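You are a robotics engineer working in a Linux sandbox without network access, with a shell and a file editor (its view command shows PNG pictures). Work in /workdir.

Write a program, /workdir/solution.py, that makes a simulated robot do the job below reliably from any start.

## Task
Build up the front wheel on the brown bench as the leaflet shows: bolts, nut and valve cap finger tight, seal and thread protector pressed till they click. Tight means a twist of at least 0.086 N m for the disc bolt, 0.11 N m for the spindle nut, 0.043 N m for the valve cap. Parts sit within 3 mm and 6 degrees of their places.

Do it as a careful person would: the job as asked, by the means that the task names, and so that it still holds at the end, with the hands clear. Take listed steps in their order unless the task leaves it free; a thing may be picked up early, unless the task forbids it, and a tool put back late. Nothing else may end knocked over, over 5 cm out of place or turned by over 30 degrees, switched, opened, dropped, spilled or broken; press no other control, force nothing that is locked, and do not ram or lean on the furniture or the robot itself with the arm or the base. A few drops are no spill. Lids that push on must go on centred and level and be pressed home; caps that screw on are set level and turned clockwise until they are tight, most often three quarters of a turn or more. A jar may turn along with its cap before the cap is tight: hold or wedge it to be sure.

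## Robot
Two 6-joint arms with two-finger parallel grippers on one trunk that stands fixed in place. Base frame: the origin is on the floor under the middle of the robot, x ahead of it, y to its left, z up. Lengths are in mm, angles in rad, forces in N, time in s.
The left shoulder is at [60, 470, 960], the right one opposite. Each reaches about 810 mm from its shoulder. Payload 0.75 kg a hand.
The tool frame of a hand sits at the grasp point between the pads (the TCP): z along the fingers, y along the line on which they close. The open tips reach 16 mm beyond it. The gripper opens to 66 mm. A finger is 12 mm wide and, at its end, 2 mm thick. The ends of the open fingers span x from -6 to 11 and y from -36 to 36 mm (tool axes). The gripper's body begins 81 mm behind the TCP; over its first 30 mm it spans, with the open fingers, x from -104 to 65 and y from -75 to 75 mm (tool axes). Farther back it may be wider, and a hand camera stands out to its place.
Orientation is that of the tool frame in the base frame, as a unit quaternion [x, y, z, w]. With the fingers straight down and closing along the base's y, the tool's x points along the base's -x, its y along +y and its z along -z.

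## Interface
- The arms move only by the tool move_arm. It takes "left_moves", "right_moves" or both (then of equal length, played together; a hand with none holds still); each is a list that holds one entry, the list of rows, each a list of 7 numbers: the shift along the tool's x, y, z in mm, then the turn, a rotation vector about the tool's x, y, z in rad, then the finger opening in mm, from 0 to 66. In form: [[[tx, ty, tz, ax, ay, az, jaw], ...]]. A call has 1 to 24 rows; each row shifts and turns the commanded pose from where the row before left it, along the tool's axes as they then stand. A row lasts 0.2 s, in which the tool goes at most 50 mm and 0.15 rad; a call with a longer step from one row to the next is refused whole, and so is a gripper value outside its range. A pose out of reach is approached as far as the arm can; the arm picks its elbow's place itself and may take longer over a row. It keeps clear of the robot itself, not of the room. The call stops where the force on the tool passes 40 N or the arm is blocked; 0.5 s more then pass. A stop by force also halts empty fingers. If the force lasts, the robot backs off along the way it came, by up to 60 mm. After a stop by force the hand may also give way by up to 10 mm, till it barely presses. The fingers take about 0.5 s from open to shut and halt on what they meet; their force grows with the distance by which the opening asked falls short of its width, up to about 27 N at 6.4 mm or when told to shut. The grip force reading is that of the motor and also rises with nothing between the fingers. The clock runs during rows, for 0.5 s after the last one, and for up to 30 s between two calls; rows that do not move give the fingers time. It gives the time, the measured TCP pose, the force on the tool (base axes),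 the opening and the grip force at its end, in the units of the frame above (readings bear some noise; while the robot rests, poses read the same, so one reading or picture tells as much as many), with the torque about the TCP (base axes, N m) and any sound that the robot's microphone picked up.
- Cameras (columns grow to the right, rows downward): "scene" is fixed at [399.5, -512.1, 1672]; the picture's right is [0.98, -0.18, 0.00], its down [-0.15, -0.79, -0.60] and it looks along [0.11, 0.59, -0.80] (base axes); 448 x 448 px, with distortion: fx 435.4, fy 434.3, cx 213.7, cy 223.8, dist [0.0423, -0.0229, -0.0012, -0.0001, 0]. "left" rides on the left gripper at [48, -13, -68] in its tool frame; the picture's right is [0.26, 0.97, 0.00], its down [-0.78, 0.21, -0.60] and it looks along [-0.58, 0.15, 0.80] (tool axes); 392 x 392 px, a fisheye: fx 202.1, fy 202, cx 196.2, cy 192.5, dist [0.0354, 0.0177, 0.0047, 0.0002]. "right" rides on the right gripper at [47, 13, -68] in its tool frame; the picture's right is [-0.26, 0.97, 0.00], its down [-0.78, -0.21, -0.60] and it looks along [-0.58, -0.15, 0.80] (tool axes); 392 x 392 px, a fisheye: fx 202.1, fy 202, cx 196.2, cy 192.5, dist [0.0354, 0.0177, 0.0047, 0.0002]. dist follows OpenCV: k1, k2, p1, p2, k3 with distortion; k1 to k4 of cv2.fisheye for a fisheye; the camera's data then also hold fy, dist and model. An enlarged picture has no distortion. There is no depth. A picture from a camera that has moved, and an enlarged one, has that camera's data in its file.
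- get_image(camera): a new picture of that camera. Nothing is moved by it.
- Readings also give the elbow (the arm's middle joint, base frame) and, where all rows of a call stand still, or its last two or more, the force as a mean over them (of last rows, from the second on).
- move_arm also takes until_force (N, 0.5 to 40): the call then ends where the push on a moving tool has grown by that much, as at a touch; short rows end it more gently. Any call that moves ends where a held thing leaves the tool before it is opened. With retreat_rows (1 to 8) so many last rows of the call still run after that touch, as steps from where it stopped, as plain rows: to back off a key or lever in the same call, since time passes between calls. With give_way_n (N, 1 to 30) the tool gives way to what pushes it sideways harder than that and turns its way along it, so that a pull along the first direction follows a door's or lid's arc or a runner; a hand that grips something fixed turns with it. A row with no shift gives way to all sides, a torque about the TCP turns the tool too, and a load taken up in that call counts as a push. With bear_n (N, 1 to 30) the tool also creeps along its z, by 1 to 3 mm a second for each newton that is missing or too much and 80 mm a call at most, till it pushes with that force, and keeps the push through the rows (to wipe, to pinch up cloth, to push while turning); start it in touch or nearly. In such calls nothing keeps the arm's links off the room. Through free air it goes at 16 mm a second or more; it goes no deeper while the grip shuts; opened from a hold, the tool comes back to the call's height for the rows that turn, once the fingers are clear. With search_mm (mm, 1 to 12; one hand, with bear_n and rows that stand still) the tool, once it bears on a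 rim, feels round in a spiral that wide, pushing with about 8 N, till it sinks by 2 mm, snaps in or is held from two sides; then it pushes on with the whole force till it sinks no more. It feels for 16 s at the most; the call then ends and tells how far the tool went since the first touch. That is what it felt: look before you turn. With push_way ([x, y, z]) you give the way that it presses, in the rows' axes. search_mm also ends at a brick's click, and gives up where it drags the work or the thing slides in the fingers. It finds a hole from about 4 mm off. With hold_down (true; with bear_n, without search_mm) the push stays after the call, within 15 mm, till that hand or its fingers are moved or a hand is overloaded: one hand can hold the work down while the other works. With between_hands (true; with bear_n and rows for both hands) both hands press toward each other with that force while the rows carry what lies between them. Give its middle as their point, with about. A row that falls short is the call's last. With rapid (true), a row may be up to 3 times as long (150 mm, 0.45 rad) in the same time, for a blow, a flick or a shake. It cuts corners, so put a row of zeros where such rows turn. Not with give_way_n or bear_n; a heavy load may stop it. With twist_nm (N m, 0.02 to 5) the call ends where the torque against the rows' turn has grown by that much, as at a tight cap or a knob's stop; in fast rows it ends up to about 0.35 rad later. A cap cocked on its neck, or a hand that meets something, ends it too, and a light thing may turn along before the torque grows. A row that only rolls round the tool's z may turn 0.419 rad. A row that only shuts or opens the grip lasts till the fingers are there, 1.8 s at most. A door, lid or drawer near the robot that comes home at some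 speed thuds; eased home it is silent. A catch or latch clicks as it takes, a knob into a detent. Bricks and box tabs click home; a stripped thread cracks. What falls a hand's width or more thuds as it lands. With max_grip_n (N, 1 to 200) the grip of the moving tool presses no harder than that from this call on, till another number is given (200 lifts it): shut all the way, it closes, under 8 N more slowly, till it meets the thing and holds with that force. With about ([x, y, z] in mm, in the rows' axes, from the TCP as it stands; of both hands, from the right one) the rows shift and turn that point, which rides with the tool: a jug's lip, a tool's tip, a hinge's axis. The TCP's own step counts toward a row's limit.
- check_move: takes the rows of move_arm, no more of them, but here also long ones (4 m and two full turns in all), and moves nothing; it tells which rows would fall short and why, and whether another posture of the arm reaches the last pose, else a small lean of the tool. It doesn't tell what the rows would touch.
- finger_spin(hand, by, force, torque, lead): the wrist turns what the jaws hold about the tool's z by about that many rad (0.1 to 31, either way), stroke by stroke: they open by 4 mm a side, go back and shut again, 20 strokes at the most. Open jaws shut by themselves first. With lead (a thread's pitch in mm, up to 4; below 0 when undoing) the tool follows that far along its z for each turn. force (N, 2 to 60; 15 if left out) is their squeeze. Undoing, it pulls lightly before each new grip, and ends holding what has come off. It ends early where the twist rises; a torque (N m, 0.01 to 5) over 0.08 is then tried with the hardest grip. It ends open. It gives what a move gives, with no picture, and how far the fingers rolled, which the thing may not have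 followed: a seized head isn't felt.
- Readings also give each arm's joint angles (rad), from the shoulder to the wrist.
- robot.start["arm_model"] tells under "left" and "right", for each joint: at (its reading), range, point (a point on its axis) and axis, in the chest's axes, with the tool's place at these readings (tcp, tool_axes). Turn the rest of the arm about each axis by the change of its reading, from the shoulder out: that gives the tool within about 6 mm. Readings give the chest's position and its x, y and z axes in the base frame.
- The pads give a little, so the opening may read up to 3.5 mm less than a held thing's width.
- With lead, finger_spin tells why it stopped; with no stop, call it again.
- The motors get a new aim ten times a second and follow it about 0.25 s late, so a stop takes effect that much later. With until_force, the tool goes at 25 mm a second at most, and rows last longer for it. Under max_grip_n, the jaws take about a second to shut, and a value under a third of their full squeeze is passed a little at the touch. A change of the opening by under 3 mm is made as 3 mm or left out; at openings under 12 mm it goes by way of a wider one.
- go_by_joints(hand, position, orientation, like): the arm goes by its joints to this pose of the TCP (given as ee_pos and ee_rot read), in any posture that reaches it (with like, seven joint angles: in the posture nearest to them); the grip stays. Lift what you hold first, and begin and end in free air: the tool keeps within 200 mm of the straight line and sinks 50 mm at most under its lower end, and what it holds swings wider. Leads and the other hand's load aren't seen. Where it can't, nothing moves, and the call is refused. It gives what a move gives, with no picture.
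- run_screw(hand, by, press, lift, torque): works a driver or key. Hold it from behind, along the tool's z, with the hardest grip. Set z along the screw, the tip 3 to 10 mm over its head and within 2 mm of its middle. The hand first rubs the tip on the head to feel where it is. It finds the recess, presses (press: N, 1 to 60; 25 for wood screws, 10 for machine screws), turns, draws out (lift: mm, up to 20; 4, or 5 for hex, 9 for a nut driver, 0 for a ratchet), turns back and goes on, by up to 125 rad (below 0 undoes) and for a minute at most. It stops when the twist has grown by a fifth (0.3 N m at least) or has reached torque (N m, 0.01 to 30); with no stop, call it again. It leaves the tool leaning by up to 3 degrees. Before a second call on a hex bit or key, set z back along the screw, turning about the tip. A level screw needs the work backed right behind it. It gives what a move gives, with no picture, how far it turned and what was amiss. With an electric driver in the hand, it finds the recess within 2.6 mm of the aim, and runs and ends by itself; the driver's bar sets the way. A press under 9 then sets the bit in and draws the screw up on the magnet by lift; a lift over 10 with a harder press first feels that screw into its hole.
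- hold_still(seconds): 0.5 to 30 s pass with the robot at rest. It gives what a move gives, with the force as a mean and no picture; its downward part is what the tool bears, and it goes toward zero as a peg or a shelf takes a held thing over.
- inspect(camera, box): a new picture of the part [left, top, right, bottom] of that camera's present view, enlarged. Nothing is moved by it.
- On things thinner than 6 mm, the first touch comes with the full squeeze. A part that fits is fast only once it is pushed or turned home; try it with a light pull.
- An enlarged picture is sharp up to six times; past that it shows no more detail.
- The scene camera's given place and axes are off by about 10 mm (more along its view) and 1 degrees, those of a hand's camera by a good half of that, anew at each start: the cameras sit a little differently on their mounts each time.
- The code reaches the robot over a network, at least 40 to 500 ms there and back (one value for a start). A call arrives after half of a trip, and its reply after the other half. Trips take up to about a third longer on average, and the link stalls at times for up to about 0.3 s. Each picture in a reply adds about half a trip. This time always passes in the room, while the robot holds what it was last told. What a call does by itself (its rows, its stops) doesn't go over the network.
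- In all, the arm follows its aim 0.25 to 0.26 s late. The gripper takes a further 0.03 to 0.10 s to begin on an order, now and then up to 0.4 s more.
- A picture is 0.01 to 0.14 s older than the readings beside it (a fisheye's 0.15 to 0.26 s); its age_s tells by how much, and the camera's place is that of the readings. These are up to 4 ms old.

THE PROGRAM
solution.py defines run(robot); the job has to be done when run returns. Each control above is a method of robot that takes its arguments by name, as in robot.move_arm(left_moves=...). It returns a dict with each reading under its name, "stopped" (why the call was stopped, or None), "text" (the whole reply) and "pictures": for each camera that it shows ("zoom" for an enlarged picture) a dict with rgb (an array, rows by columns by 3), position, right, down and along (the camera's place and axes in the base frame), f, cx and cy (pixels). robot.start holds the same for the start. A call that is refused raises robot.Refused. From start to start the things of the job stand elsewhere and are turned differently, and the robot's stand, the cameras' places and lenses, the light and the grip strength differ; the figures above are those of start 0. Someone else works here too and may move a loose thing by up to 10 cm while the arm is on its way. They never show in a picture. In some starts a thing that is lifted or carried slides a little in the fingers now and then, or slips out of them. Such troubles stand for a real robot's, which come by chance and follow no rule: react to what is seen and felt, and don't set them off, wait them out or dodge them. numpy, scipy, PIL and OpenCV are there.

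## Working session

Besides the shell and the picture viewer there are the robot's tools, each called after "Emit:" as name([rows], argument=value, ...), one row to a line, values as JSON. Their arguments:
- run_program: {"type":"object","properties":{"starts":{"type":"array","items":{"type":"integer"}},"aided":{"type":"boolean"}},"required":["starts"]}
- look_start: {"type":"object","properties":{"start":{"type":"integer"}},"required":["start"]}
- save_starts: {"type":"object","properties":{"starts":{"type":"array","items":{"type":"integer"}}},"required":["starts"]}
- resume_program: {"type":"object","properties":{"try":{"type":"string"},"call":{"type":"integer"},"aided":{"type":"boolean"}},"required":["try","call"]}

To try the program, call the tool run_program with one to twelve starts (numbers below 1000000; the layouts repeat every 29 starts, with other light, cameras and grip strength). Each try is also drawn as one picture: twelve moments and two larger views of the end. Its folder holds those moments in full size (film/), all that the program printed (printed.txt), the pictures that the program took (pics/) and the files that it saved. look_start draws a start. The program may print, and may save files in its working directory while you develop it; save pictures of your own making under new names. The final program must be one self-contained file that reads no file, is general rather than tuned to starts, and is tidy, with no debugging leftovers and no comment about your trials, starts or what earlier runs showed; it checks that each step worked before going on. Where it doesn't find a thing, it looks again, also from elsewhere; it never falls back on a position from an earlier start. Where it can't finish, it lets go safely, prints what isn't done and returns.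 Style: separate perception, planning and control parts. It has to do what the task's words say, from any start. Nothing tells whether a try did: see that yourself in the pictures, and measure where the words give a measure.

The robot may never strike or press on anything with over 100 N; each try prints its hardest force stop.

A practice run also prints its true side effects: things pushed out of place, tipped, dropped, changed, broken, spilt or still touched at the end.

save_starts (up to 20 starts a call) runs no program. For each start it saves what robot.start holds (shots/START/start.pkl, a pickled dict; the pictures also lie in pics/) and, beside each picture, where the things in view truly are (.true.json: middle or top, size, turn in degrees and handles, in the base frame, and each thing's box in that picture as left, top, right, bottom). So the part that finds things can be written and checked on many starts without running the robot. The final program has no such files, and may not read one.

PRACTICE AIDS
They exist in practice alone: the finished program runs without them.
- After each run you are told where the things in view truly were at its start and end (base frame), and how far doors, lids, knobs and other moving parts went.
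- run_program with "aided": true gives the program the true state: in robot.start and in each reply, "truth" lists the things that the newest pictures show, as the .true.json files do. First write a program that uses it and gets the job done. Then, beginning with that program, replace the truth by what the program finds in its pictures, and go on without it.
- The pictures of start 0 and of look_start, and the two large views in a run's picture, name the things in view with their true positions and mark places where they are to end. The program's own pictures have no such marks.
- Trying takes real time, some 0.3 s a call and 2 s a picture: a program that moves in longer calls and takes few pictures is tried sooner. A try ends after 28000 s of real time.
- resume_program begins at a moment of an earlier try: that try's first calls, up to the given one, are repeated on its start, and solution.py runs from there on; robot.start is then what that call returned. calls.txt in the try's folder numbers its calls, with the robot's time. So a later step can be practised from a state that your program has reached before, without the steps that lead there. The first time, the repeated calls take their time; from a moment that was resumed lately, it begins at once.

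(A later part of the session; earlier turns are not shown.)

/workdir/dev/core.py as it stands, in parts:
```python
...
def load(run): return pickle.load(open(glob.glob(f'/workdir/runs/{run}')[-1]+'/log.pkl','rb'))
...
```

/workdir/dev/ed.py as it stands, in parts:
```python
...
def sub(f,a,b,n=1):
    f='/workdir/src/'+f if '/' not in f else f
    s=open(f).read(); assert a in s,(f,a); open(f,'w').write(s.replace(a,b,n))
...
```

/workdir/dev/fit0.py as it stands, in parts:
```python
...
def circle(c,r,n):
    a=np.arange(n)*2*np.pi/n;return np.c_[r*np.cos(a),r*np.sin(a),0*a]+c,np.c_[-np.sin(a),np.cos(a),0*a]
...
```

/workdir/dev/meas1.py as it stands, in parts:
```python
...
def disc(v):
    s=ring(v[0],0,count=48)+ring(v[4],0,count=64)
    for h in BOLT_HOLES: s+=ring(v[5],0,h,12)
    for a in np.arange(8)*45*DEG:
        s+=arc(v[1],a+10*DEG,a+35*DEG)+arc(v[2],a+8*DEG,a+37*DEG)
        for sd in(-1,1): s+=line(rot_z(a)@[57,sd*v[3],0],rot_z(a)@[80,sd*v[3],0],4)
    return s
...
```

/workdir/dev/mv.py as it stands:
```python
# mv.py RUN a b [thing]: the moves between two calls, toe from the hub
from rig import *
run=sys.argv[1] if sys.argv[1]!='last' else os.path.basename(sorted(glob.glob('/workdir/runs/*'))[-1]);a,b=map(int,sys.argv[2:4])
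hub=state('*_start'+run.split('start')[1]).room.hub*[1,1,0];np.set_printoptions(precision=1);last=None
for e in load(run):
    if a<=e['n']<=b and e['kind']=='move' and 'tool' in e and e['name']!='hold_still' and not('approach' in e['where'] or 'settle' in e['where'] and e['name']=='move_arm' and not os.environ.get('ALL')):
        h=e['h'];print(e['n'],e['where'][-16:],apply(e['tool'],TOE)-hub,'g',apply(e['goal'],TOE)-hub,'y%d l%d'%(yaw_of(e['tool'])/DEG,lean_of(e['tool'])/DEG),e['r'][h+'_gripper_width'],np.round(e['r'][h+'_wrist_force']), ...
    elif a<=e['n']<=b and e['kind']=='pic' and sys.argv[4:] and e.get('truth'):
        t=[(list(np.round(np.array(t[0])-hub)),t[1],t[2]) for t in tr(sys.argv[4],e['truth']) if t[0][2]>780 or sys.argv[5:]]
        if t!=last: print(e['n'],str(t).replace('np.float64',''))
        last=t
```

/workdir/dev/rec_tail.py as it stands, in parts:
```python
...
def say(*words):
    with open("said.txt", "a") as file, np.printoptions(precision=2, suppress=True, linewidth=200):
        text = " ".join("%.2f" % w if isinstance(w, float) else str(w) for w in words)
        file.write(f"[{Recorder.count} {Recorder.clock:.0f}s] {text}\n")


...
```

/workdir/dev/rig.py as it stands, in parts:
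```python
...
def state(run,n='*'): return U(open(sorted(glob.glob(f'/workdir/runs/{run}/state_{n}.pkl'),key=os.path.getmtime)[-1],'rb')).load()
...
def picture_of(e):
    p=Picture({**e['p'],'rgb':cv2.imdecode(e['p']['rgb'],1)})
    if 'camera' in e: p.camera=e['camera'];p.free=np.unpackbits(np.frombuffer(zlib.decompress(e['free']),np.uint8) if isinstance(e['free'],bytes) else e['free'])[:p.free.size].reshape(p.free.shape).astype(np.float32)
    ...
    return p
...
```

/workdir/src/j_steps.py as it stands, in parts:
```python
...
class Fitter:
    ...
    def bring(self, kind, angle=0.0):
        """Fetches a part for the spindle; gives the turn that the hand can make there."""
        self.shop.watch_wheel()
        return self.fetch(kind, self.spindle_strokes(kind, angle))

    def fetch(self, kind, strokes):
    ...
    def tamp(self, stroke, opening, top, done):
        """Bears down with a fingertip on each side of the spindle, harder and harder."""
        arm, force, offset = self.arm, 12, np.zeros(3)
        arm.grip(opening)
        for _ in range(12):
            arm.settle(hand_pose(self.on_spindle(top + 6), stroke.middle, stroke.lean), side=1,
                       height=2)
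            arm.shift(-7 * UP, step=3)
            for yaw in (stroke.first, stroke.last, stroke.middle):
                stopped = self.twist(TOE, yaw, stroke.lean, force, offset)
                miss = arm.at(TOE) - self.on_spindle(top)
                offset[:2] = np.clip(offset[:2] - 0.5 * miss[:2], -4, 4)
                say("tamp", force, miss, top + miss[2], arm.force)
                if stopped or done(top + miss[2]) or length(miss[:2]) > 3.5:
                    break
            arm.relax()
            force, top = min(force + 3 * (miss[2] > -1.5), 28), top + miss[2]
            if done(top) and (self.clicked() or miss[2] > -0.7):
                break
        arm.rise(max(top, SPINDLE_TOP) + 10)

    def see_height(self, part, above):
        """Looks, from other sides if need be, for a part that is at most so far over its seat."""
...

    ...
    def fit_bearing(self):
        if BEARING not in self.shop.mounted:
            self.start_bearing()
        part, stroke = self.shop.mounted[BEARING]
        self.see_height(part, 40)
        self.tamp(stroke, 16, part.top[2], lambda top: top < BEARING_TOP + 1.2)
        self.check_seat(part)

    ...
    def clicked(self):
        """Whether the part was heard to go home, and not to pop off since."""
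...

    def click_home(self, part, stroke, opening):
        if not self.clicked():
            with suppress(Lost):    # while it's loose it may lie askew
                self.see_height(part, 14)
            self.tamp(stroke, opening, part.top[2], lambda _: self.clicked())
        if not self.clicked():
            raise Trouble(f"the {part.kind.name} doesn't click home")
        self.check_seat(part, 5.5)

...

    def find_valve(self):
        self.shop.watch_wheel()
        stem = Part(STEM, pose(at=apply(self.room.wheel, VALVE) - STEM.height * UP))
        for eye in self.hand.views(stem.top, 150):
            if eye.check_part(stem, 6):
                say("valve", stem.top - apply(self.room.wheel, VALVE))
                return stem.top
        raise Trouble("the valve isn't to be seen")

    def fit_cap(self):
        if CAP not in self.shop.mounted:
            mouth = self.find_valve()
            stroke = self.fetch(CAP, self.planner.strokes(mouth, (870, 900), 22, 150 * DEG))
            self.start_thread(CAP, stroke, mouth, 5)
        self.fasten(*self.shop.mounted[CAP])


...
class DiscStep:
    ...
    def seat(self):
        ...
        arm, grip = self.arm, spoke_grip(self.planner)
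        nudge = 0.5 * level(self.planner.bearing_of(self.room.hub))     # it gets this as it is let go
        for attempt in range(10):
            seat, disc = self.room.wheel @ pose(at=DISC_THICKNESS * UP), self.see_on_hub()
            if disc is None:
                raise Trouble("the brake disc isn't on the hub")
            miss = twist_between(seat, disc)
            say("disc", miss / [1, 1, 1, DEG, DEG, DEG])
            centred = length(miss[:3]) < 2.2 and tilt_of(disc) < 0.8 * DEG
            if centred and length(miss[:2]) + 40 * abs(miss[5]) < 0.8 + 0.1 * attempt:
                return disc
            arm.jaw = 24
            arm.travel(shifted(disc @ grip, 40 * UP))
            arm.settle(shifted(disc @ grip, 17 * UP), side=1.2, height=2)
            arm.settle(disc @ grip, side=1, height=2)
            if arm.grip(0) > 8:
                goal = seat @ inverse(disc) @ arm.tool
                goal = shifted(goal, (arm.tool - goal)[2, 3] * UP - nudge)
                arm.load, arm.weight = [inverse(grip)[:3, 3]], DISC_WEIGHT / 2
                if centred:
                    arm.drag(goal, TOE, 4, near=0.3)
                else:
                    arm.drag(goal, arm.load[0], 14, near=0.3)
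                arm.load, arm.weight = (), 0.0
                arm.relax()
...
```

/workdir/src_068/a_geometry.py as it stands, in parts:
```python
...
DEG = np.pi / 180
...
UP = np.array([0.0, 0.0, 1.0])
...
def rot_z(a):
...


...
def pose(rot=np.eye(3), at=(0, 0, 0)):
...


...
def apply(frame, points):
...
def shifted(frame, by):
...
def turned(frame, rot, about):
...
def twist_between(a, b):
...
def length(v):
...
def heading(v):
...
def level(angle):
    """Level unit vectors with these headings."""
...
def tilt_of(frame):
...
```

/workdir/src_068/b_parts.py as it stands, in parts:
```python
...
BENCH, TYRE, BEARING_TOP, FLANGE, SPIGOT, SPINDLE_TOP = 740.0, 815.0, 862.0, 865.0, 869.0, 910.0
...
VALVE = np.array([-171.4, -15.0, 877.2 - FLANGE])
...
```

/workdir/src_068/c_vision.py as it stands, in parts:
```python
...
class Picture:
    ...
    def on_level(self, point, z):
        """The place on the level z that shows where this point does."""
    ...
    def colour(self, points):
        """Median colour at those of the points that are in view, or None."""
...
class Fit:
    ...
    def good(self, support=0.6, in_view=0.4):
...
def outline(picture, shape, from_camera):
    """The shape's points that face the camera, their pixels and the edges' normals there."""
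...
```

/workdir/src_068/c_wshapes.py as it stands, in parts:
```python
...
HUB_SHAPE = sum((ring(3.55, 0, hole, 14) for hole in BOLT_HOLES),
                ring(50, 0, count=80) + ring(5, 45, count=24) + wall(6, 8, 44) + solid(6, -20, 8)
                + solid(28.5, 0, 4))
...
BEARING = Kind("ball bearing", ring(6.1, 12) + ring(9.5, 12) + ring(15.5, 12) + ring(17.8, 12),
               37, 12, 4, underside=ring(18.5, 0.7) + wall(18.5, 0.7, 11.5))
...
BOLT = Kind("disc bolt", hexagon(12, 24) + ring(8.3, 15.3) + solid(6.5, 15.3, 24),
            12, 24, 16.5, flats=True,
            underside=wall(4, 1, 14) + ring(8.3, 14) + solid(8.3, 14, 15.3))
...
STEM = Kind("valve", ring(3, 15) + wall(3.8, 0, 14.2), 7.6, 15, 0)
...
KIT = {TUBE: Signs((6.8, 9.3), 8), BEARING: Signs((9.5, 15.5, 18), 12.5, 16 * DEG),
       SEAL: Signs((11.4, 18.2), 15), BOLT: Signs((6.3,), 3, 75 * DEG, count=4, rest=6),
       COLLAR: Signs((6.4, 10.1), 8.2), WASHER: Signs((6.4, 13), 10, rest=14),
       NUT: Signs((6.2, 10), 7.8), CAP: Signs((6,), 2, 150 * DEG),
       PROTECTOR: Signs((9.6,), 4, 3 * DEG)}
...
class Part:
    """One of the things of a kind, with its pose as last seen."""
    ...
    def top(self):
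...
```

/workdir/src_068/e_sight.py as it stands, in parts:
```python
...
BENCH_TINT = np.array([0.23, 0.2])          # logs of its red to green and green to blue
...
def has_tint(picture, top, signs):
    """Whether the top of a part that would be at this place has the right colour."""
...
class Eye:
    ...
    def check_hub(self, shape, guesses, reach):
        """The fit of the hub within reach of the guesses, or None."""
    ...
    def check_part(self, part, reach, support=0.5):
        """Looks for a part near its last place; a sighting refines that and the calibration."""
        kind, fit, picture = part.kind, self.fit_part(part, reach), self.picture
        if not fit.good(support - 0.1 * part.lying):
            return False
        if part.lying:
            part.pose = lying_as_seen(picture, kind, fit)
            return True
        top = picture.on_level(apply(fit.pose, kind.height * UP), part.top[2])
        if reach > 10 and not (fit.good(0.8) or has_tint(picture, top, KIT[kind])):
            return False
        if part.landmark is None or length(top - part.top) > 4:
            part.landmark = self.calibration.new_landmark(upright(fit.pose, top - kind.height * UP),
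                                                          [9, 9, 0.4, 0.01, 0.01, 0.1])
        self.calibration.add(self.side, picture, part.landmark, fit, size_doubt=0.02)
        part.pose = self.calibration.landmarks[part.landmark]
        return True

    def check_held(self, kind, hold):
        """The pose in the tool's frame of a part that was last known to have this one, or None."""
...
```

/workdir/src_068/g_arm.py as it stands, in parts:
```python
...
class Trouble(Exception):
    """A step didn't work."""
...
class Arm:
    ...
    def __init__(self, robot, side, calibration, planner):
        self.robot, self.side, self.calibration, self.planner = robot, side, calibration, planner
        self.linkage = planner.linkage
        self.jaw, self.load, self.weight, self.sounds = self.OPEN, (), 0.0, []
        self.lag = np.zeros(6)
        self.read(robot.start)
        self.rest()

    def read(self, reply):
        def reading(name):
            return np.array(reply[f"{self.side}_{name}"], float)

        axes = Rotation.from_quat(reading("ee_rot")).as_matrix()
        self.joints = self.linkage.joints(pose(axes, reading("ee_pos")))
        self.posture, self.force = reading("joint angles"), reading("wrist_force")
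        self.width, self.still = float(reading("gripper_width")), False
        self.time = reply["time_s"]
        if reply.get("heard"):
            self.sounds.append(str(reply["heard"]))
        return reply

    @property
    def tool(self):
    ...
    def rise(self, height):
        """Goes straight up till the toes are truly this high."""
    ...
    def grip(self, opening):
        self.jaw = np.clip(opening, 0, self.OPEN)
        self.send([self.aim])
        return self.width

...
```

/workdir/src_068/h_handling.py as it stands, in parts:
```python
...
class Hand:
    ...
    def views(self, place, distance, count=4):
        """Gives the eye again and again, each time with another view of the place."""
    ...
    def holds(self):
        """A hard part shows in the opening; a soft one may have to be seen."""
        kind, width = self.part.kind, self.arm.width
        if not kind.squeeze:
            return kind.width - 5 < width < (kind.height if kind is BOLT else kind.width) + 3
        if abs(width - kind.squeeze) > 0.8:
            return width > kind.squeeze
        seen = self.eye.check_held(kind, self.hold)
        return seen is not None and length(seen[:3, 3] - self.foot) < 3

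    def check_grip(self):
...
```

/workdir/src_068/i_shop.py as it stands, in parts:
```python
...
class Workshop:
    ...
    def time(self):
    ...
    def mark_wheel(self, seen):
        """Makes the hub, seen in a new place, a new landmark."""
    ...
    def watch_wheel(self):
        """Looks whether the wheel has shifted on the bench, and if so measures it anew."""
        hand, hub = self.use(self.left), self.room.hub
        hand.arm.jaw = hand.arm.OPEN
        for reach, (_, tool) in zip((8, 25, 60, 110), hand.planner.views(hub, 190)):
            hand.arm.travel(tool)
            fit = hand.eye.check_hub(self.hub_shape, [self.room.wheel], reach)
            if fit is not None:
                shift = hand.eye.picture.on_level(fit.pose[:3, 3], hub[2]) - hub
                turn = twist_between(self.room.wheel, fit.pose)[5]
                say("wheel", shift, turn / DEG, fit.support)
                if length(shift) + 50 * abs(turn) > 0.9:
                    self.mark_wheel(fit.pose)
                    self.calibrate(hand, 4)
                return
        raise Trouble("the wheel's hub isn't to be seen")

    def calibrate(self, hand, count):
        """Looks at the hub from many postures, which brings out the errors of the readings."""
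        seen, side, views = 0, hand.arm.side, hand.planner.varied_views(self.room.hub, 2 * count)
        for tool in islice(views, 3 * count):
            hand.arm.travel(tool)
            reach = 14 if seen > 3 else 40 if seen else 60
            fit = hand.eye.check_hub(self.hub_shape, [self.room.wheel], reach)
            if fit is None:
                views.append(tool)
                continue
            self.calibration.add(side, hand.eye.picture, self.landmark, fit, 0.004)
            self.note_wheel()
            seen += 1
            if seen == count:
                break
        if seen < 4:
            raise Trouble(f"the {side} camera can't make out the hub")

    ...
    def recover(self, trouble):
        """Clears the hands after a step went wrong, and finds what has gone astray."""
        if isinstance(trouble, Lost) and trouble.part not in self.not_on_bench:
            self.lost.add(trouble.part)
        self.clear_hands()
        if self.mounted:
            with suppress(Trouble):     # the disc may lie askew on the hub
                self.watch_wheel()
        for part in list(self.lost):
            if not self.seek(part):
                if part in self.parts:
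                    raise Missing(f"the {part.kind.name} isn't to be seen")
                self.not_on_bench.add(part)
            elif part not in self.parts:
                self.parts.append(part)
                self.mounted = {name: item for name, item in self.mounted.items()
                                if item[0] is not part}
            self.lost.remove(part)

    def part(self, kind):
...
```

```bash
cd /workdir/runs; grep -h "\] valve " 068_*/said*.txt | cut -c1-60; grep -h ">>.*left the tool" 068_start13[245]/said.txt | cut -c1-130 | head -8; grep -n "took.*seal\|hold.*seal" 068_start132/said.txt | cut -c1-120|head -4; cd ../src; grep -n -A22 "^def search_shape" c_vision.py; grep -n -A14 "^def disc_shape\|^HUB_SHAPE\|^KIT" c_wshapes.py | cut -c1-130; grep -n -A3 "^BOLT\|^SEAL\|^PROTECTOR\|^STEM\|^CAP" c_wshapes.py | cut -c1-130; grep -n -A14 "^def spoke_grip" f_plan.py; cat ../dev/build_rec.py; grep -n "TROUBLE" ../runs/068_start130/said0.txt | cut -c1-100; tail -1 ../runs/068_start13[01]/said.txt
```

```text
[2249 3859s] valve [-0.27 -0.33  0.  ]
[2280 3907s] valve [ 0.2  -0.34 -0.01]
[2350 3550s] valve [ 0.35 -0.39  0.01]
[2247 3777s] valve [ 0.27 -0.42  0.01]
[2027 3317s] valve [ 0.02 -0.47  0.01]
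[2091 3281s] valve [0.28 0.23 0.  ]
[1977 3065s] valve [0.1  0.08 0.01]
[2375 4025s] valve [ 0.12 -0.1  -0.  ]
[2530 4288s] valve [-0.02 -0.03  0.01]
[2621 4438s] valve [ 0.24 -0.26 -0.01]
[1814 3076s] valve [0.25 0.12 0.02]
[1023 1364s] >> stopped in row 1 (left hand): the held thing left the tool; the commanded pose is now the  
[619 867s] >> stopped in row 22 (left hand): the held thing left the tool; the commanded pose is now the 
[2210 3716s] >> stopped in row 14 (left hand): the held thing left the tool; the commanded pose is now the 
[2214 3724s] >> stopped in row 7 (left hand): the held thing left the tool; the commanded pose is now the  
[2218 3731s] >> stopped in row 8 (left hand): the held thing left the tool; the commanded pose is now the  
[2228 3745s] >> stopped in row 7 (left hand): the held thing left the tool; the commanded pose is now the  
[2232 3754s] >> stopped in row 15 (left hand): the held thing left the tool; the commanded pose is now the 
[2236 3762s] >> stopped in row 6 (left hand): the held thing left the tool; the commanded pose is now the  
106:[1024 1365s] took dust seal 28.30
289:def search_shape(picture, shape, guesses, reach, slack, tries=4, gap=2.0):
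290-    """The best fit of a shape within reach mm of any of the guesses."""
291-    starts = sweep_shape(picture, shape, guesses, reach, gap, keep=2)[:tries] or guesses[:1]
292-    fits = [fit_shape(picture, shape, start, slack) for start in starts]
293-    return max(fits, key=lambda fit: fit.support * min(fit.in_view, 0.6))
294-
295-
296-def spot_rings(picture, middle, reach, radii, grain=0.5, count=6):
297-    """Places on the level of middle round which edges run at these radii, with their scores."""
298-    def square(half):
299-        steps = np.arange(-int(half / grain), int(half / grain) + 1) * grain
300-        return steps + 1j * steps[:, None]
301-
302-    grid, spokes = square(reach + max(radii)), square(max(radii) + 3 * grain)
303-    places = middle + np.stack([grid.real, grid.imag, 0 * grid.real], -1)
304-    pixels = picture.pixels(places)
305-    along_y, along_x = np.gradient(picture.sample(picture.tone, pixels), axis=(0, 1))
306-    edges = ((along_x + 1j * along_y) ** 2).mean(-1)
307-    edges *= picture.sample(picture.free, pixels) / (np.abs(edges) + 9)
308-    band = sum(np.exp(-0.5 * ((np.abs(spokes) - r) / grain) ** 2) / r for r in radii)
309-    kernel = band / band.sum() * np.exp(2j * np.angle(spokes))
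310-    score = cv2.filter2D(edges.real, -1, kernel.real) + cv2.filter2D(edges.imag, -1, kernel.imag)
311-    peaks = (score == cv2.dilate(score, np.ones((15, 15)))) & (np.abs(grid) < reach)
1:def disc_shape():
2-    """The disc's upper face, without its bolt holes."""
3-    shape = ring(28.65, 0, count=48) + ring(109.85, 0, count=48)
4-    for spoke in np.arange(8) * 45 * DEG:
5-        shape += arc(54.9, spoke + 10 * DEG, spoke + 35 * DEG)
6-        shape += arc(82.5, spoke + 8 * DEG, spoke + 37 * DEG)
7-        for side in (-5.95, 5.95):
8-            shape += line(rot_z(spoke) @ [57, side, 0], rot_z(spoke) @ [80, side, 0], 4)
9-    return shape
10-
11-
12-def fingers_shape(opening):
13-    """The outline of the fingertips as the camera sees it, in the tool's frame."""
14-    corners = np.array([[7.83, 0.22, 16.47], [-1.89, 0.02, 16.1], [7.9, 1.75, 16.45],
15-                        [-12.41, 2.87, -13.8], [13.08, 12.26, -8.8]]) + [0, opening / 2, 0]
--
22:HUB_SHAPE = sum((ring(3.55, 0, hole, 14) for hole in BOLT_HOLES),
23-                ring(50, 0, count=80) + ring(5, 45, count=24) + wall(6, 8, 44) + solid(6, -20, 8)
24-                + solid(28.5, 0, 4))
25-SPINDLE_SHAPE = ring(5, 45, count=24) + wall(6, 8, 44)
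26-
27-
28-@dataclass(frozen=True, eq=False)
29-class Kind:
30-    """A small part. Its frame is in the middle of its underside, with any flats facing along y."""
31-    name: str
32-    shape: Shape
33-    width: float
34-    height: float
35-    toe: float              # height at which the fingers end when they hold it
36-    flats: bool = False
--
86:KIT = {TUBE: Signs((6.8, 9.3), 8), BEARING: Signs((9.5, 15.5, 18), 12.5, 16 * DEG),
87-       SEAL: Signs((11.4, 18.2), 15), BOLT: Signs((6.3,), 3, 75 * DEG, count=4, rest=6),
88-       COLLAR: Signs((6.4, 10.1), 8.2), WASHER: Signs((6.4, 13), 10, rest=14),
89-       NUT: Signs((6.2, 10), 7.8), CAP: Signs((6,), 2, 150 * DEG),
90-       PROTECTOR: Signs((9.6,), 4, 3 * DEG)}
91-DROPPED_KIT = {**KIT, WASHER: replace(KIT[WASHER], rest=0)}
92-DISC_REST = BENCH + 19.75       # the disc's upper face as it lies on its rest
93-
94-
95-@dataclass(frozen=True)
96-class Lying:
97-    """How a kind of part lies on its side."""
98-    shape: Shape
99-    middle: float           # its height over the bench
100-    girth: float
45:SEAL = Kind("dust seal", ring(17.4, 7.8) + ring(11.7, 7.8) + ring(18.3, 7.2) + ring(18.3, 1)
46-            + solid(18.3, 1, 7.2), 36.6, 7.8, 1.3, squeeze=29)
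47:BOLT = Kind("disc bolt", hexagon(12, 24) + ring(8.3, 15.3) + solid(6.5, 15.3, 24),
48-            12, 24, 16.5, flats=True,
49-            underside=wall(4, 1, 14) + ring(8.3, 14) + solid(8.3, 14, 15.3))
50-COLLAR = Kind("short collar", ring(10.1, 21.5) + ring(6.4, 21.5) + wall(10.5, 0, 21.5)
--
55:CAP = Kind("valve cap", ring(4, 15.2) + wall(6, 0, 13.2) + ring(6, 0), 12, 15.2, 4)
56:PROTECTOR = Kind("thread protector", ring(6, 16) + wall(9.6, 0, 12.9) + ring(9.6, 0), 19.2, 16, 4)
57:STEM = Kind("valve", ring(3, 15) + wall(3.8, 0, 14.2), 7.6, 15, 0)
58-
59-# How high the underside of each part is once it's home.
60-SEATS = {TUBE: 790, BEARING: 850, SEAL: 862, BOLT: 854.5, COLLAR: 862, WASHER: 884, NUT: 886.7,
641:def spoke_grip(planner):
642-    """The tool's pose, in the frame of the disc on the hub, that holds one of its near spokes."""
643-    seat, depth, grips = pose(at=planner.room.hub + DISC_THICKNESS * UP), 11, []
644-    for spoke, lean in product(np.array([135, 180]) * DEG, np.arange(10, 36, 5) * DEG):
645-        radius = 68.5 - (depth * np.tan(lean + 20 * DEG) - 10 * np.cos(lean)) / 2
646-        grip = hand_pose(radius * level(spoke) - depth * UP, spoke + np.pi, lean)
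647-        if planner.reaches(shifted(seat @ grip, 30 * UP)):
648-            grips.append((planner.strain(seat @ grip) + abs(lean - 20 * DEG), grip))
649-    return min(grips, key=lambda option: option[0])[1]
650-
651-
import glob,sys
t=''.join(open(f).read().rstrip('\n')+'\n\n\n' for f in sorted(glob.glob('/workdir/src/*.py')))
open('/workdir/solution.py','w').write(t+open('/workdir/dev/rec_tail.py').read().replace('MINUTES',sys.argv[1]))
19:[329 410s] TROUBLE the ball bearing isn't where it was
217:[1048 1716s] TROUBLE the disc bolt isn't where it was
220:[1078 1768s] TROUBLE the disc bolt isn't where it was
223:[1108 1821s] TROUBLE the disc bolt isn't where it was
226:[1138 1874s] TROUBLE the disc bolt isn't where it was
229:[1168 1927s] TROUBLE the disc bolt isn't where it was
232:[1198 1980s] TROUBLE the disc bolt isn't where it was
235:[1228 2033s] TROUBLE the disc bolt isn't where it was
tail: option used in invalid context -- 1
```

```bash
cd /workdir/dev && python3 - <<'EOF'
from ed import *
# soft parts
sub('g_arm.py','''        self.lag = np.zeros(6)
        self.read(robot.start)''','''        self.lag, self.grip_seen = np.zeros(6), False
        self.read(robot.start)''')
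sub('g_arm.py','''            self.sounds.append(str(reply["heard"]))
''','''            self.sounds.append(str(reply["heard"]))
        if reply.get("stopped") or "thud" in str(reply.get("heard")):
            self.grip_seen = False
''')
sub('g_arm.py','''        self.jaw = np.clip(opening, 0, self.OPEN)
''','''        self.jaw, self.grip_seen = np.clip(opening, 0, self.OPEN), False
''')
sub('h_handling.py','''a soft one may have to be seen."""''','''a soft one may have to be seen, anew after each stop."""''')
sub('h_handling.py','''        seen = self.eye.check_held(kind, self.hold)
        return seen is not None and length(seen[:3, 3] - self.foot) < 3
''','''        if not self.arm.grip_seen:
            seen = self.eye.check_held(kind, self.hold)
            self.arm.grip_seen = seen is not None and length(seen[:3, 3] - self.foot) < 3
        return self.arm.grip_seen
''')
sub('j_steps.py','''        if not self.clicked():
            raise Trouble(f"the {part.kind.name} doesn't click home")''','''        if not self.clicked():
            self.see_height(part, 40)
            raise Trouble(f"the {part.kind.name} doesn't click home")''')
# bearing
sub('j_steps.py','''on each side of the spindle, harder and harder."""''','''on each side of the spindle, ever harder; gives the new top."""''')
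sub('j_steps.py','''        arm.rise(max(top, SPINDLE_TOP) + 10)
''','''        arm.rise(max(top, SPINDLE_TOP) + 10)
        return top
''')
sub('j_steps.py','''        self.tamp(stroke, 16, part.top[2], lambda top: top < BEARING_TOP + 1.2)
''','''        if self.tamp(stroke, 16, part.top[2], lambda top: top < BEARING_TOP + 1.2) > BEARING_TOP + 5:
            raise Trouble(f"the {BEARING.name} isn't home yet")
''')
# wheel
sub('i_shop.py','''            fit = hand.eye.check_hub(self.hub_shape, [self.room.wheel], reach)
            if fit is not None:
                shift''','''            turns = np.arange(-12, 13, 4) * DEG if reach > 8 else [0]
            guesses = [self.room.wheel @ pose(rot_z(turn)) for turn in turns]
            fit = hand.eye.check_hub(self.hub_shape, guesses, reach)
            if fit is not None:
                shift''')
sub('i_shop.py','''            with suppress(Trouble):     # the disc may lie askew on the hub''',
 '''            with suppress(Trouble if self.hub_shape is HUB_SHAPE else ()):  # a loose disc may hide it''')
sub('j_steps.py','''    def find_valve(self):
        self.shop.watch_wheel()
        stem = Part(STEM, pose(at=apply(self.room.wheel, VALVE) - STEM.height * UP))
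        for eye in self.hand.views(stem.top, 150):
            if eye.check_part(stem, 6):
                say("valve", stem.top - apply(self.room.wheel, VALVE))
                return stem.top
        raise Trouble("the valve isn't to be seen")

''','')
sub('j_steps.py','''            mouth = self.find_valve()
''','''            self.shop.watch_wheel()
            mouth = self.shop.find_valve(6)
''')
sub('i_shop.py','''    def calibrate(self, hand, count):''','''    def find_valve(self, reach):
        stem = Part(STEM, pose(at=apply(self.room.wheel, VALVE) - STEM.height * UP))
        for eye in self.left.views(stem.top, 150):
            if eye.check_part(stem, reach):
                say("valve", stem.top - apply(self.room.wheel, VALVE))
                return stem.top
        raise Trouble("the valve isn't to be seen")

    def follow_wheel(self, middle):
        """Notes that the wheel has shifted there; with its hub covered, the valve shows its turn."""
        room = self.room
        self.mark_wheel(pose(room.wheel[:3, :3], middle))
        turn = heading(self.find_valve(10) - room.hub) - heading(room.wheel[:3, :3] @ VALVE)
        self.mark_wheel(turned(room.wheel, rot_z(turn), room.hub))

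    def calibrate(self, hand, count):''')
sub('j_steps.py','''            centred = length(miss[:3]) < 2.2 and tilt_of(disc) < 0.8 * DEG
            if centred and length(miss[:2]) + 40 * abs(miss[5]) < 0.8 + 0.1 * attempt:
                return disc
''','''            centred = abs(miss[2]) < 1.5 and tilt_of(disc) < 0.8 * DEG      # it is down on the spigot
            if centred and length(miss[:2]) + 40 * abs(miss[5]) < 0.8 + 0.15 * attempt:
                return disc
            if centred and length(miss[:2]) > 2.2:
                self.shop.follow_wheel(disc[:3, 3])
                continue
''')
EOF
cd /workdir/runs; for f in 068_*; do grep -h "\] disc \[" $f/said.txt | head -8| cut -d']' -f2 | tr -d '\n' | sed 's/  */ /g; s/disc//g'; echo; done; ls 068_start13[01]/*.pkl; tail -n1 068_start130/said.txt;  tail -n1 068_start131/said.txt; cat ../dev/rec_tail.py; grep -n -A26 "^def sweep_shape" ../src/c_vision.py
```

```text
  [ 0.83 7.2 4.17 -5.21 0.85 -0.44  [-0.87 -0.45 -0. 0.24 0.03 1.07  [-0.22 0.21 -0. 0.22 0.03 -0.06
  [-0.43 5.25 4.17 -4.76 -0.27 0.39  [-0.53 0.15 -0. 0.17 -0.13 -0.28
  [ 2.18 9.25 4.42 -5.47 1.47 1.19  [-0.3 -0.96 -0. 0.08 -0.01 0.25  [ 0.39 -0.77 0. 0.05 0.04 -0.35  [-0.68 -0.03 -0. 0.11 -0. 0.16
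  [ 3.93 12.18 4.11 -5.61 1.9 -0.56  [-0.76 -0.52 -0. 0.21 -0.06 1.13  [-0.47 -0.5 -0. 0.18 0.04 0.68  [-0.28 -0.79 -0. 0.14 0.04 0.42  [-2.01 4.47 0.33 0.12 0.09 2.81  [ 2.31 -10.04 4.05 6.35 0.72 -0.94  [0.82 5.77 0.52 0.19 0.01 0.32  [1.1 4.29 0.31 0.21 0.04 1.46

  [-0.12 9.87 4.19 -5.57 -0.34 -8.71  [ 0.28 -0.15 0. 0.13 0.08 1.37  [0.16 0.48 0. 0.11 0.04 0.59
  [ 6.41 10.85 4.19 -4.84 3.29 3.16  [-0.45 -0.91 -0. 0.12 0.05 1.24  [0.12 0. 0. 0.11 0.08 0.06
  [ 3.54 10. 4.35 -5.37 2.04 0.89  [-0.51 -0.43 -0. 0.03 -0. 1.14  [-1.16 0.02 0. 0.1 0.05 -0.21  [ 0.48 -0.44 -0. 0.08 0.07 0.1 
  [ 3.34 11.26 4.29 -5.66 1.67 1.39  [-0.26 -0.75 -0. 0.2 -0.04 0.21  [ 0.45 -0.74 -0. 0.21 0.01 -0.15
  [-0.36 5.01 4.17 -4.84 0.05 0.98  [-0.08 -0.68 -0. -0.01 -0.03 1.  [ 0.32 1. 0. 0.01 -0.04 -0.3  [ 0.28 0.11 0. 0.01 -0.02 0.72
  [ 7.55 -13.08 3.75 5.46 3.22 -1.04  [-0.88 0.24 -0. 0.18 0.05 0.27  [-0.43 0.2 -0. 0.24 0.06 -0.15
  [ 4.2 7.51 4.4 -4.58 2.93 0.47  [-0.97 -0.2 -0. 0.05 0.12 0.82  [ 0.66 -0.65 -0. -0.01 0.05 0.81  [-0.4 -0.24 -0. 0.07 0.08 0.35
068_start130/log.pkl
068_start130/record.pkl
068_start130/state_1047.pkl
068_start130/state_1048.pkl
068_start131/log.pkl
068_start131/record.pkl
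068_start131/state_1325.pkl
068_start131/state_646.pkl
068_start131/state_762.pkl
[1048 1716s] TROUBLE the disc bolt isn't where it was @see<take<ferry_to_stand<fetch
[1325 1377s] disc [15.02 12.48  4.11 -3.84  4.97  0.41]
import pickle
import time


class Recorder:
    """Passes calls on to the robot and keeps a record of them."""
    count, clock = 0, 0.0

    def __init__(self, robot):
        self.robot, self.start, self.Refused = robot, robot.start, robot.Refused
        self.file, self.end = open("record.pkl", "wb"), time.time() + 60 * MINUTES
        pickle.dump(("start", {}, {**robot.start, "pictures": {}}), self.file)

    def __getattr__(self, name):
        def call(**arguments):
            if time.time() > self.end:
                raise Missing("the time is up")
            Recorder.count += 1
            try:
                reply = getattr(self.robot, name)(**arguments)
            except self.Refused as error:
                pickle.dump((name, arguments, str(error)), self.file)
                say("refused", str(error)[:90])
                raise
            Recorder.clock = reply.get("time_s", Recorder.clock)
            pictures = {k: {**p, "rgb": cv2.imencode(".png", p["rgb"])[1]} for k, p in (reply.get("pictures") or {}).items()}
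            pickle.dump((name, arguments, {**reply, "pictures": pictures}), self.file)
            self.file.flush()
            if reply.get("stopped") or reply.get("heard"):
                say(">>", str(reply.get("stopped"))[:90], reply.get("heard") or "")
            return reply
        return call


def say(*words):
    with open("said.txt", "a") as file, np.printoptions(precision=2, suppress=True, linewidth=200):
        text = " ".join("%.2f" % w if isinstance(w, float) else str(w) for w in words)
        file.write(f"[{Recorder.count} {Recorder.clock:.0f}s] {text}\n")


def run(robot, job=run):
    job(Recorder(robot))
    say("end")
266:def sweep_shape(picture, shape, guesses, reach, gap=1.5, keep=1):
267-    """Slides each guess level by up to reach mm; gives the poses that lie best on edges."""
268-    found = []
269-    for guess in guesses:
270-        points, pixels, normals = outline(picture, shape, inverse(picture.camera) @ guess)
271-        if not len(points):
272-            continue
273-        thin = slice(None, None, max(1, len(points) // 70))
274-        middle = apply(guess, [0, 0, np.median(points[:, 2])])
275-        half = min(reach * picture.scale_at(middle), picture.size / 2)
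276-        steps = np.arange(-np.ceil(half / gap), np.ceil(half / gap) + 1) * gap
277-        shifts = np.stack(np.meshgrid(steps, steps), -1).reshape(-1, 2)
278-        shifts = shifts[length(shifts) <= half + gap]
279-        contrast = picture.contrast(pixels[thin] + shifts[:, None], normals[thin], gap)
280-        score = (contrast / (contrast + 15)).mean(1)
281-        for _ in range(keep):
282-            best = score.argmax()
283-            place = picture.at_height(picture.pixels(middle) + shifts[best], middle[2])
284-            found.append((score[best], shifted(guess, place - middle)))
285-            score[length(shifts - shifts[best]) < 4 * gap] = 0
286-    return [guess for _, guess in sorted(found, key=lambda item: -item[0])]
287-
288-
289-def search_shape(picture, shape, guesses, reach, slack, tries=4, gap=2.0):
290-    """The best fit of a shape within reach mm of any of the guesses."""
291-    starts = sweep_shape(picture, shape, guesses, reach, gap, keep=2)[:tries] or guesses[:1]
292-    fits = [fit_shape(picture, shape, start, slack) for start in starts]
```

```bash
cd /workdir/dev; (python3 mv.py 068_start131 625 676 | cut -c1-170; echo; python3 mv.py 068_start131 1303 1320 | cut -c1-200) > /tmp/mv.txt & python3 - <<'EOF'
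from rig import *
np.set_printoptions(precision=2,suppress=True)
L=load('068_start130');shop=state('068_start130',1048)
e=[e for e in L if e['kind']=='pic'][-1];print(e['n'],e['where'],[(f[4],f[5]) for f in e['fits']])
p=picture_of(e);fp=p.camera@e['fits'][0][3]
bolts=[b for b in shop.parts if b.kind is BOLT];print([b.place for b in bolts],fp[:3,3])
top=p.on_level(apply(fp,24*UP),bolts[0].top[2]);print(top)
own,bench=(p.colour(top+r*level(np.arange(24)*15*DEG)) for r in (3,27));print(own,bench)
t=(BENCH_TINT - np.diff(np.log((own + 8.0) / (bench + 8.0)))) @ [1, 1j];print(abs(t),np.angle(t)/DEG)
im=p.rgb[:,:,::-1].astype(np.uint8).copy()
for u in outline(p,BOLT.shape,e['fits'][0][3])[1]: cv2.circle(im,(int(u[0]),int(u[1])),1,(0,0,255),-1)
e2=[e for e in L if e['kind']=='pic' and e['n']==329][0];print(e2['where'],[(f[4],f[5]) for f in e2['fits']])
p2=picture_of(e2);im2=p2.rgb[:,:,::-1].astype(np.uint8).copy();fp=p2.camera@e2['fits'][0][3];print(fp[:3,3],e2['at'])
for u in outline(p2,BEARING.shape,e2['fits'][0][3])[1]: cv2.circle(im2,(int(u[0]),int(u[1])),1,(0,0,255),-1)
print([p2.colour(apply(fp,12*UP)+r*level(np.arange(24)*15*DEG)) for r in (12.5,27)])
cv2.imwrite('/tmp/g.png',np.hstack([im,im2]))
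for e in L:
    if e['kind']=='pic' and '/see/' in e['where']: print(e['n'],round(e['fits'][0][4],2),np.round(length(((e['camera']@e['fits'][0][3])[:3,3]-e['at'])[:2]),1),end=' | ')
EOF
wait; cat /tmp/mv.txt; grep -n -B3 -A1 "isn't where it was" ../runs/068_start128/said.txt | cut -c1-110; grep -c "isn't where it was" ../runs/068_*/printed.txt
```

```text
1048 <module>/carry_out/fit_bolt/fetch/fetch/ferry_to_stand/take/see/check_part/fit_part/look [(np.float64(0.7735849056603774), np.float64(1.0))]
[array([ 465.87, -224.81,  746.  ]), array([ 347.27, -233.21,  746.  ]), array([ 426.67, -227.81,  746.  ])] [ 467.88 -224.9   745.72]
[ 467.68 -224.79  770.  ]
[253.  250.  225.5] [111.5  86.   67.5]
0.08063007516758056 88.90615345377502
<module>/carry_out/fit_bearing/start_bearing/bring/fetch/fetch/ferry/take/see/check_part/fit_part/look [(np.float64(0.031055900621118012), np.float64(1.0))]
[ 631.33 -119.97  741.19] [ 620.89 -128.04  746.  ]
[array([104. ,  83. ,  67.5]), array([92.5, 72.5, 58.5])]
253 0.78 0.4 | 258 0.76 0.1 | 283 0.94 3.1 | 288 0.93 0.4 | 324 0.99 0.1 | 329 0.03 13.2 | 382 0.99 0.4 | 387 0.95 0.3 | 415 1.0 0.4 | 420 0.99 0.5 | 495 0.94 1.7 | 500 0.87 0.9 | 523 0.93 0.9 | 528 0.9 0.5 | 713 0.78 0.4 | 716 0.88 1.4 | 721 0.98 1.3 | 745 0.9 1.9 | 750 0.98 1.8 | 1044 0.88 0.9 | 1048 0.77 2.0 | 627 /fit/seat/settle [-68.6  -1.9 858.9] g [-69.1  -1.5 857.6] y0 l20 24.2 [-13.   7.   0.]  
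628 ut/fit/seat/grip [-68.3  -2.  858.7] g [-69.1  -1.5 857.6] y0 l20 11.3 [-13.   8.   2.]  
629 t/seat/drag/move [-67.7  -2.2 858.5] g [-68.3  -0.5 858.7] y0 l20 11.5 [12. -9. -0.]  
630 t/seat/drag/move [-67.7  -2.2 858.5] g [-68.3  -0.5 858.7] y0 l20 11.3 [ 6. -5. -2.]  
631 t/seat/drag/move [-67.7  -2.2 858.6] g [-68.3  -0.5 858.7] y0 l20 11.3 [16. -9. -1.]  
632 t/seat/drag/move [-67.7  -2.2 858.6] g [-68.3  -0.5 858.7] y0 l20 11.3 [ 8. -6. -4.]  
633 t/seat/drag/move [-67.8  -2.2 858.6] g [-68.3  -0.5 858.7] y0 l20 11.3 [ 18. -11.  -2.]  
634 t/seat/drag/move [-67.8  -2.1 858.6] g [-68.3  -0.5 858.7] y0 l20 11.3 [ 18. -11.  -2.]  
635 t/seat/drag/move [-67.9  -2.1 858.6] g [-68.3  -0.5 858.7] y0 l20 11.3 [ 17. -12.  -2.]  
636 t/seat/drag/move [-67.8  -1.9 858.6] g [-68.3  -0.5 858.7] y0 l20 11.3 [ 18. -11.  -2.]  
637 t/seat/drag/move [-67.9  -1.9 858.6] g [-68.3  -0.5 858.7] y0 l20 11.3 [ 18. -12.  -1.]  
638 t/seat/drag/move [-67.9  -1.5 858.7] g [-68.3  -0.5 858.7] y0 l20 11.5 [ 20. -12.  -2.]  
639 t/seat/drag/move [-68.   -1.4 858.7] g [-68.3  -0.5 858.7] y0 l20 11.3 [ 19. -13.  -2.]  
640 t/seat/drag/move [-68.   -1.4 858.7] g [-68.3  -0.5 858.7] y0 l20 11.3 [ 18. -12.  -3.]  
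641 /seat/relax/move [-68.   -1.4 858.7] g [-68.   -1.4 858.7] y0 l20 11.3 [11. -6. -2.]  
642 ut/fit/seat/grip [-68.   -1.4 858.7] g [-68.   -1.4 858.7] y0 l20 24.4 [11. -7. -0.]  
643 ut/fit/seat/rise [-67.1  -2.7 888.3] g [-68.   -1.4 884.5] y0 l20 24.4 [ 4. -3. -7.]  
644 hub/views/travel [-38.7  18.2 959.5] g [-40.8  16.5 957.8] y-21 l25 66.0 [ 5. -2. -5.]  
647 /fit/seat/travel [-67.   -5.  896.6] g [-68.9  -1.5 897.6] y0 l20 23.7 [-1.  1.  3.]  
650 /fit/seat/settle [-68.5  -1.3 875.8] g [-68.9  -1.5 874.6] y0 l19 23.7 [-12.   8.  -1.]  
653 /fit/seat/settle [-67.8  -1.5 859. ] g [-68.9  -1.5 857.6] y0 l20 23.7 [-13.   7.   1.]  
655 /fit/seat/settle [-69.7  -2.6 857.1] g [-68.9  -1.5 857.6] y0 l20 23.7 [-13.   6.   2.]  
657 /fit/seat/settle [-69.2  -1.4 858.1] g [-68.9  -1.5 857.6] y0 l20 23.7 [-13.   7.   1.]  
658 ut/fit/seat/grip [-68.1  -1.9 857.8] g [-68.9  -1.5 857.6] y0 l20 11.3 [-7.  5.  2.]  
659 t/seat/drag/move [-68.1  -1.9 857.8] g [-68.3  -0.5 857.8] y0 l19 11.3 [ 2. -2. -2.]  
660 t/seat/drag/move [-68.1   2.4 856.8] g [-68.3  -0.5 857.8] y1 l19 8.3 [ 4. -3.  2.]  
661 t/seat/drag/move [-68.1   2.4 856.8] g [-68.3  -0.5 857.8] y1 l19 8.3 [-5.  3. -1.]  
662 t/seat/drag/move [-68.1   2.6 857.2] g [-68.3  -0.5 857.8] y1 l19 8.3 [-15.   9.  -4.]  
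663 t/seat/drag/move [-67.9   2.1 857.7] g [-68.3  -0.5 857.8] y1 l20 8.3 [-13.   9.  -1.]  
664 t/seat/drag/move [-67.9   2.  857.7] g [-68.3  -0.5 857.8] y1 l20 8.3 [-12.   8.  -2.]  
665 t/seat/drag/move [-67.6   0.9 858.3] g [-68.3  -0.5 857.8] y1 l20 8.3 [-13.   8.  -2.]  
666 t/seat/drag/move [-67.6   0.9 858.3] g [-68.3  -0.5 857.8] y1 l20 8.3 [-8.  6. -2.]  
667 t/seat/drag/move [-67.5   0.4 858.3] g [-68.3  -0.5 857.8] y1 l20 8.3 [-16.  11.  -2.]  
668 t/seat/drag/move [-67.5   0.4 858.3] g [-68.3  -0.5 857.8] y1 l20 8.3 [-9.  7. -1.]  
669 t/seat/drag/move [-67.1  -0.  858.5] g [-68.3  -0.5 857.8] y1 l20 8.3 [-3.  3.  0.]  
670 t/seat/drag/move [-67.   -0.1 858.5] g [-68.3  -0.5 857.8] y1 l20 8.3 [3. 1. 0.]  
671 /seat/relax/move [-68.1   1.3 850.5] g [-67.   -0.1 858.5] y2 l19 8.3 [-14.   9.   0.]  
672 ut/fit/seat/grip [-68.1   1.3 851.5] g [-67.   -0.1 858.5] y2 l19 24.2 [-11.   7.  -1.]  
673 ut/fit/seat/rise [-66.3  -1.6 886.9] g [-67.   -0.1 891.4] y2 l19 24.2 [ 3. -0. -7.]  
674 hub/views/travel [-39.7  17.6 952.8] g [-40.8  16.5 957.8] y-20 l24 66.0 [ 5. -3. -4.]  

1303 /fit/seat/settle [-68.1   2.3 875. ] g [-68.8   1.9 874.8] y2 l20 24.2 [-13.   7.   0.]  
1306 /fit/seat/settle [-67.8   2.4 858.2] g [-68.8   1.9 857.8] y1 l19 24.2 [-12.   6.   1.]  
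1308 /fit/seat/settle [-68.1   2.7 857.9] g [-68.8   1.9 857.8] y1 l19 24.2 [-13.   7.   2.]  
1310 /fit/seat/settle [-69.7   0.8 858.3] g [-68.8   1.9 857.8] y2 l20 24.2 [-13.   7.   1.]  
1312 /fit/seat/settle [-67.4   2.1 857.5] g [-68.8   1.9 857.8] y2 l20 24.2 [-14.   8.   0.]  
1314 /fit/seat/settle [-68.2   2.8 858.6] g [-68.8   1.9 857.8] y2 l20 24.2 [-9.  6.  2.]  
1315 ut/fit/seat/grip [-67.5   1.9 858.1] g [-68.8   1.9 857.8] y2 l19 11.3 [-6.  3.  3.]  
1316 t/seat/drag/move [-67.2   2.2 858.1] g [-67.8  -0.1 858.1] y1 l19 11.5 [-17.   8.   0.]  
1317 t/seat/drag/move [-67.2   2.1 858.1] g [-67.8  -0.1 858.1] y1 l19 11.3 [-4.  2.  0.]  
1318 t/seat/drag/move [-60.9  12.8 864.4] g [-67.8  -0.1 858.1] y0 l20 11.5 [ 2. -1.  2.] stopped in row 1 (left hand): the force on the too 
1319 t/drag/move/rest [-61.2  12.9 864. ] g [-60.9  12.8 864.4] y0 l20 11.5 [ 1. -1. -4.]  
1320 /seat/relax/move [-61.   12.8 863.7] g [-61.2  12.9 864. ] y0 l20 11.5 [11. -6. -2.]  
19-[334 432s] in [ -0.64   0.2  -10.11] 10.11
20-[340 443s] height distance tube 788.81 [ -1.27   0.69 792.14] 0.00 0.95 0.82
21-[343 446s] wheel [ 0.32 -0.14  0.  ] -0.00 0.91
22:[352 462s] TROUBLE the ball bearing isn't where it was
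23-[364 483s] wheel [ 0.22 -0.18  0.  ] -0.03 0.88
--
418-[1645 2772s] took disc bolt 10.80
419-[1649 2779s] hold disc bolt 10.80 [-2.    0.06 -0.28  0.11  3.92 -0.35]
420-[1653 2785s] put disc bolt [ 0.92  1.72 -0.33]
421:[1659 2798s] TROUBLE the disc bolt isn't where it was
422-[1670 2814s] wheel [ 0.61 -0.17  0.  ] -0.02 0.84
423-[1677 2825s] wheel [ 0.68 -0.14  0.  ] -0.02 0.87
424:[1680 2831s] TROUBLE the disc bolt isn't where it was
425-[1691 2846s] wheel [0.51 0.06 0.  ] -0.04 0.86
426-[1698 2857s] wheel [0.66 0.09 0.  ] -0.04 0.86
427:[1701 2863s] TROUBLE the disc bolt isn't where it was
428-[1712 2878s] wheel [ 0.63 -0.18  0.  ] -0.04 0.86
../runs/068_start128/printed.txt:4
../runs/068_start129/printed.txt:1
../runs/068_start130/printed.txt:8
../runs/068_start131/printed.txt:0
../runs/068_start132/printed.txt:0
../runs/068_start133/printed.txt:0
../runs/068_start134/printed.txt:1
../runs/068_start135/printed.txt:0
../runs/068_start136/printed.txt:0
../runs/068_start137/printed.txt:0
../runs/068_start139/printed.txt:2
../runs/068_start150/printed.txt:0
```

View /tmp/g.png

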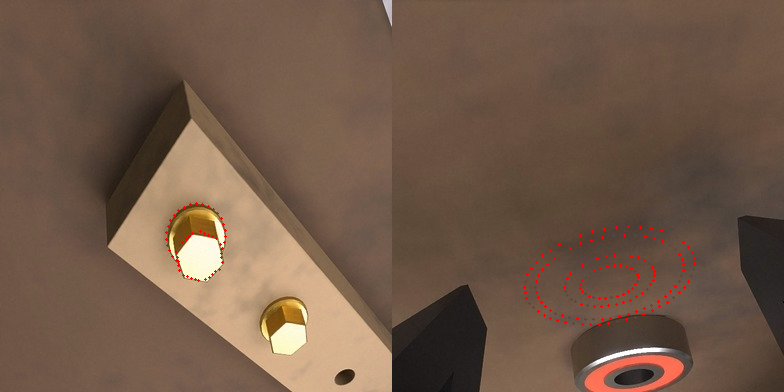

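```bash
cd /workdir/dev && python3 - <<'EOF'
from ed import *
sub('e_sight.py','''        if reach > 10 and not (fit.good(0.8) or has_tint(picture, top, KIT[kind])):
''','''        astray = reach > 10 and length(top - part.top) > 6
        if astray and not (fit.good(0.8) or has_tint(picture, top, KIT[kind])):
''')
sub('j_steps.py','''            if arm.grip(0) > 8:
''','''            pinch = 8.5 if centred else 0
            if arm.grip(pinch) > max(8, pinch + 1):
''')
EOF
python3 build.py /tmp/tidy.py; (SRC=/tmp/tidy.py timeout 70 python3 mock.py 3 > /tmp/mock.txt 2>&1 &) ; timeout 60 python3 - <<'EOF'
from rig import *
import core
np.set_printoptions(precision=2,suppress=True)
core.say=lambda *a,**k: print(*a)
L=load('068_start130');shop=state('068_start130',1048)
e=[e for e in L if e['kind']=='pic' and 'watch_wheel' in e['where']][-1]
eye=shop.left.eye;p=picture_of(e);eye.look=lambda *a,**k:p
W=shop.room.wheel
for reach,off,t in ((25,(11,-11),7),(25,(-3,4),-10),(60,(30,10),9),(110,(-5,5),2)):
    G=shifted(W,np.array([*off,0.]))@pose(rot_z(t*DEG))
    for turns in ([0],np.arange(-12,13,4)*DEG):
        if reach>25 and len(turns)==1: continue
        t0=time.time();f=eye.check_hub(shop.hub_shape,[G@pose(rot_z(a)) for a in turns],reach)
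        print(reach,len(turns),None if f is None else (twist_between(W,f.pose)/[1,1,1,DEG,DEG,DEG],f.support),round(time.time()-t0,1),flush=True)
    if reach==25 and t==7:
        T=shifted(W,np.array([2,5,0.]))@pose(rot_z(2*DEG));shop.find_valve=lambda r:apply(T,VALVE)
        shop.follow_wheel(T[:3,3]+3.9*UP);print('follow',twist_between(T,shop.room.wheel),flush=True)
EOF
cat /tmp/mock.txt | tail -n 8
```

```text
undefined set()
long [] lines 3079
25 1 None 0.2
25 7 (array([ 0.32,  0.04,  0.15, -0.09, -0.04, -0.  ]), np.float64(0.85)) 1.3
follow [ 0.    0.   -0.04  0.   -0.   -0.  ]
25 1 None 0.3
25 7 (array([ 0.08,  0.04,  0.36, -0.04, -0.01,  0.03]), np.float64(0.848314606741573)) 1.5
60 7 None 5.8
110 7 (array([ 0.33,  0.03,  0.14, -0.09, -0.04,  0.  ]), np.float64(0.8444444444444444)) 11.0
```

```bash
cd /workdir/dev; for i in $(seq 45); do pgrep -f "mock.py 3" >/dev/null && [ ! -s /tmp/mock.txt ] || break; sleep 1; done; tail -n 8 /tmp/mock.txt | cut -c1-250; rm -rf ../src_069; cp -r ../src ../src_069; python3 build.py ../solution_tidy_069.py; python3 build_rec.py 204; python3 -c "import ast;ast.parse(open('/workdir/solution.py').read())"; diff -r ../src_068 ../src | grep '^[<>]' | wc -l
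```

```text
3  tub:R10>L40 bea:R10>L40 sea:R10>L35 dis: 1:R-0>R10>L55 2:R10>L45 3:R10>L40 4:R10>L35 col:L35 was:L40 nut:R10>L35 cap:L10 pro:L40 36
undefined set()
long [] lines 3079
67
```

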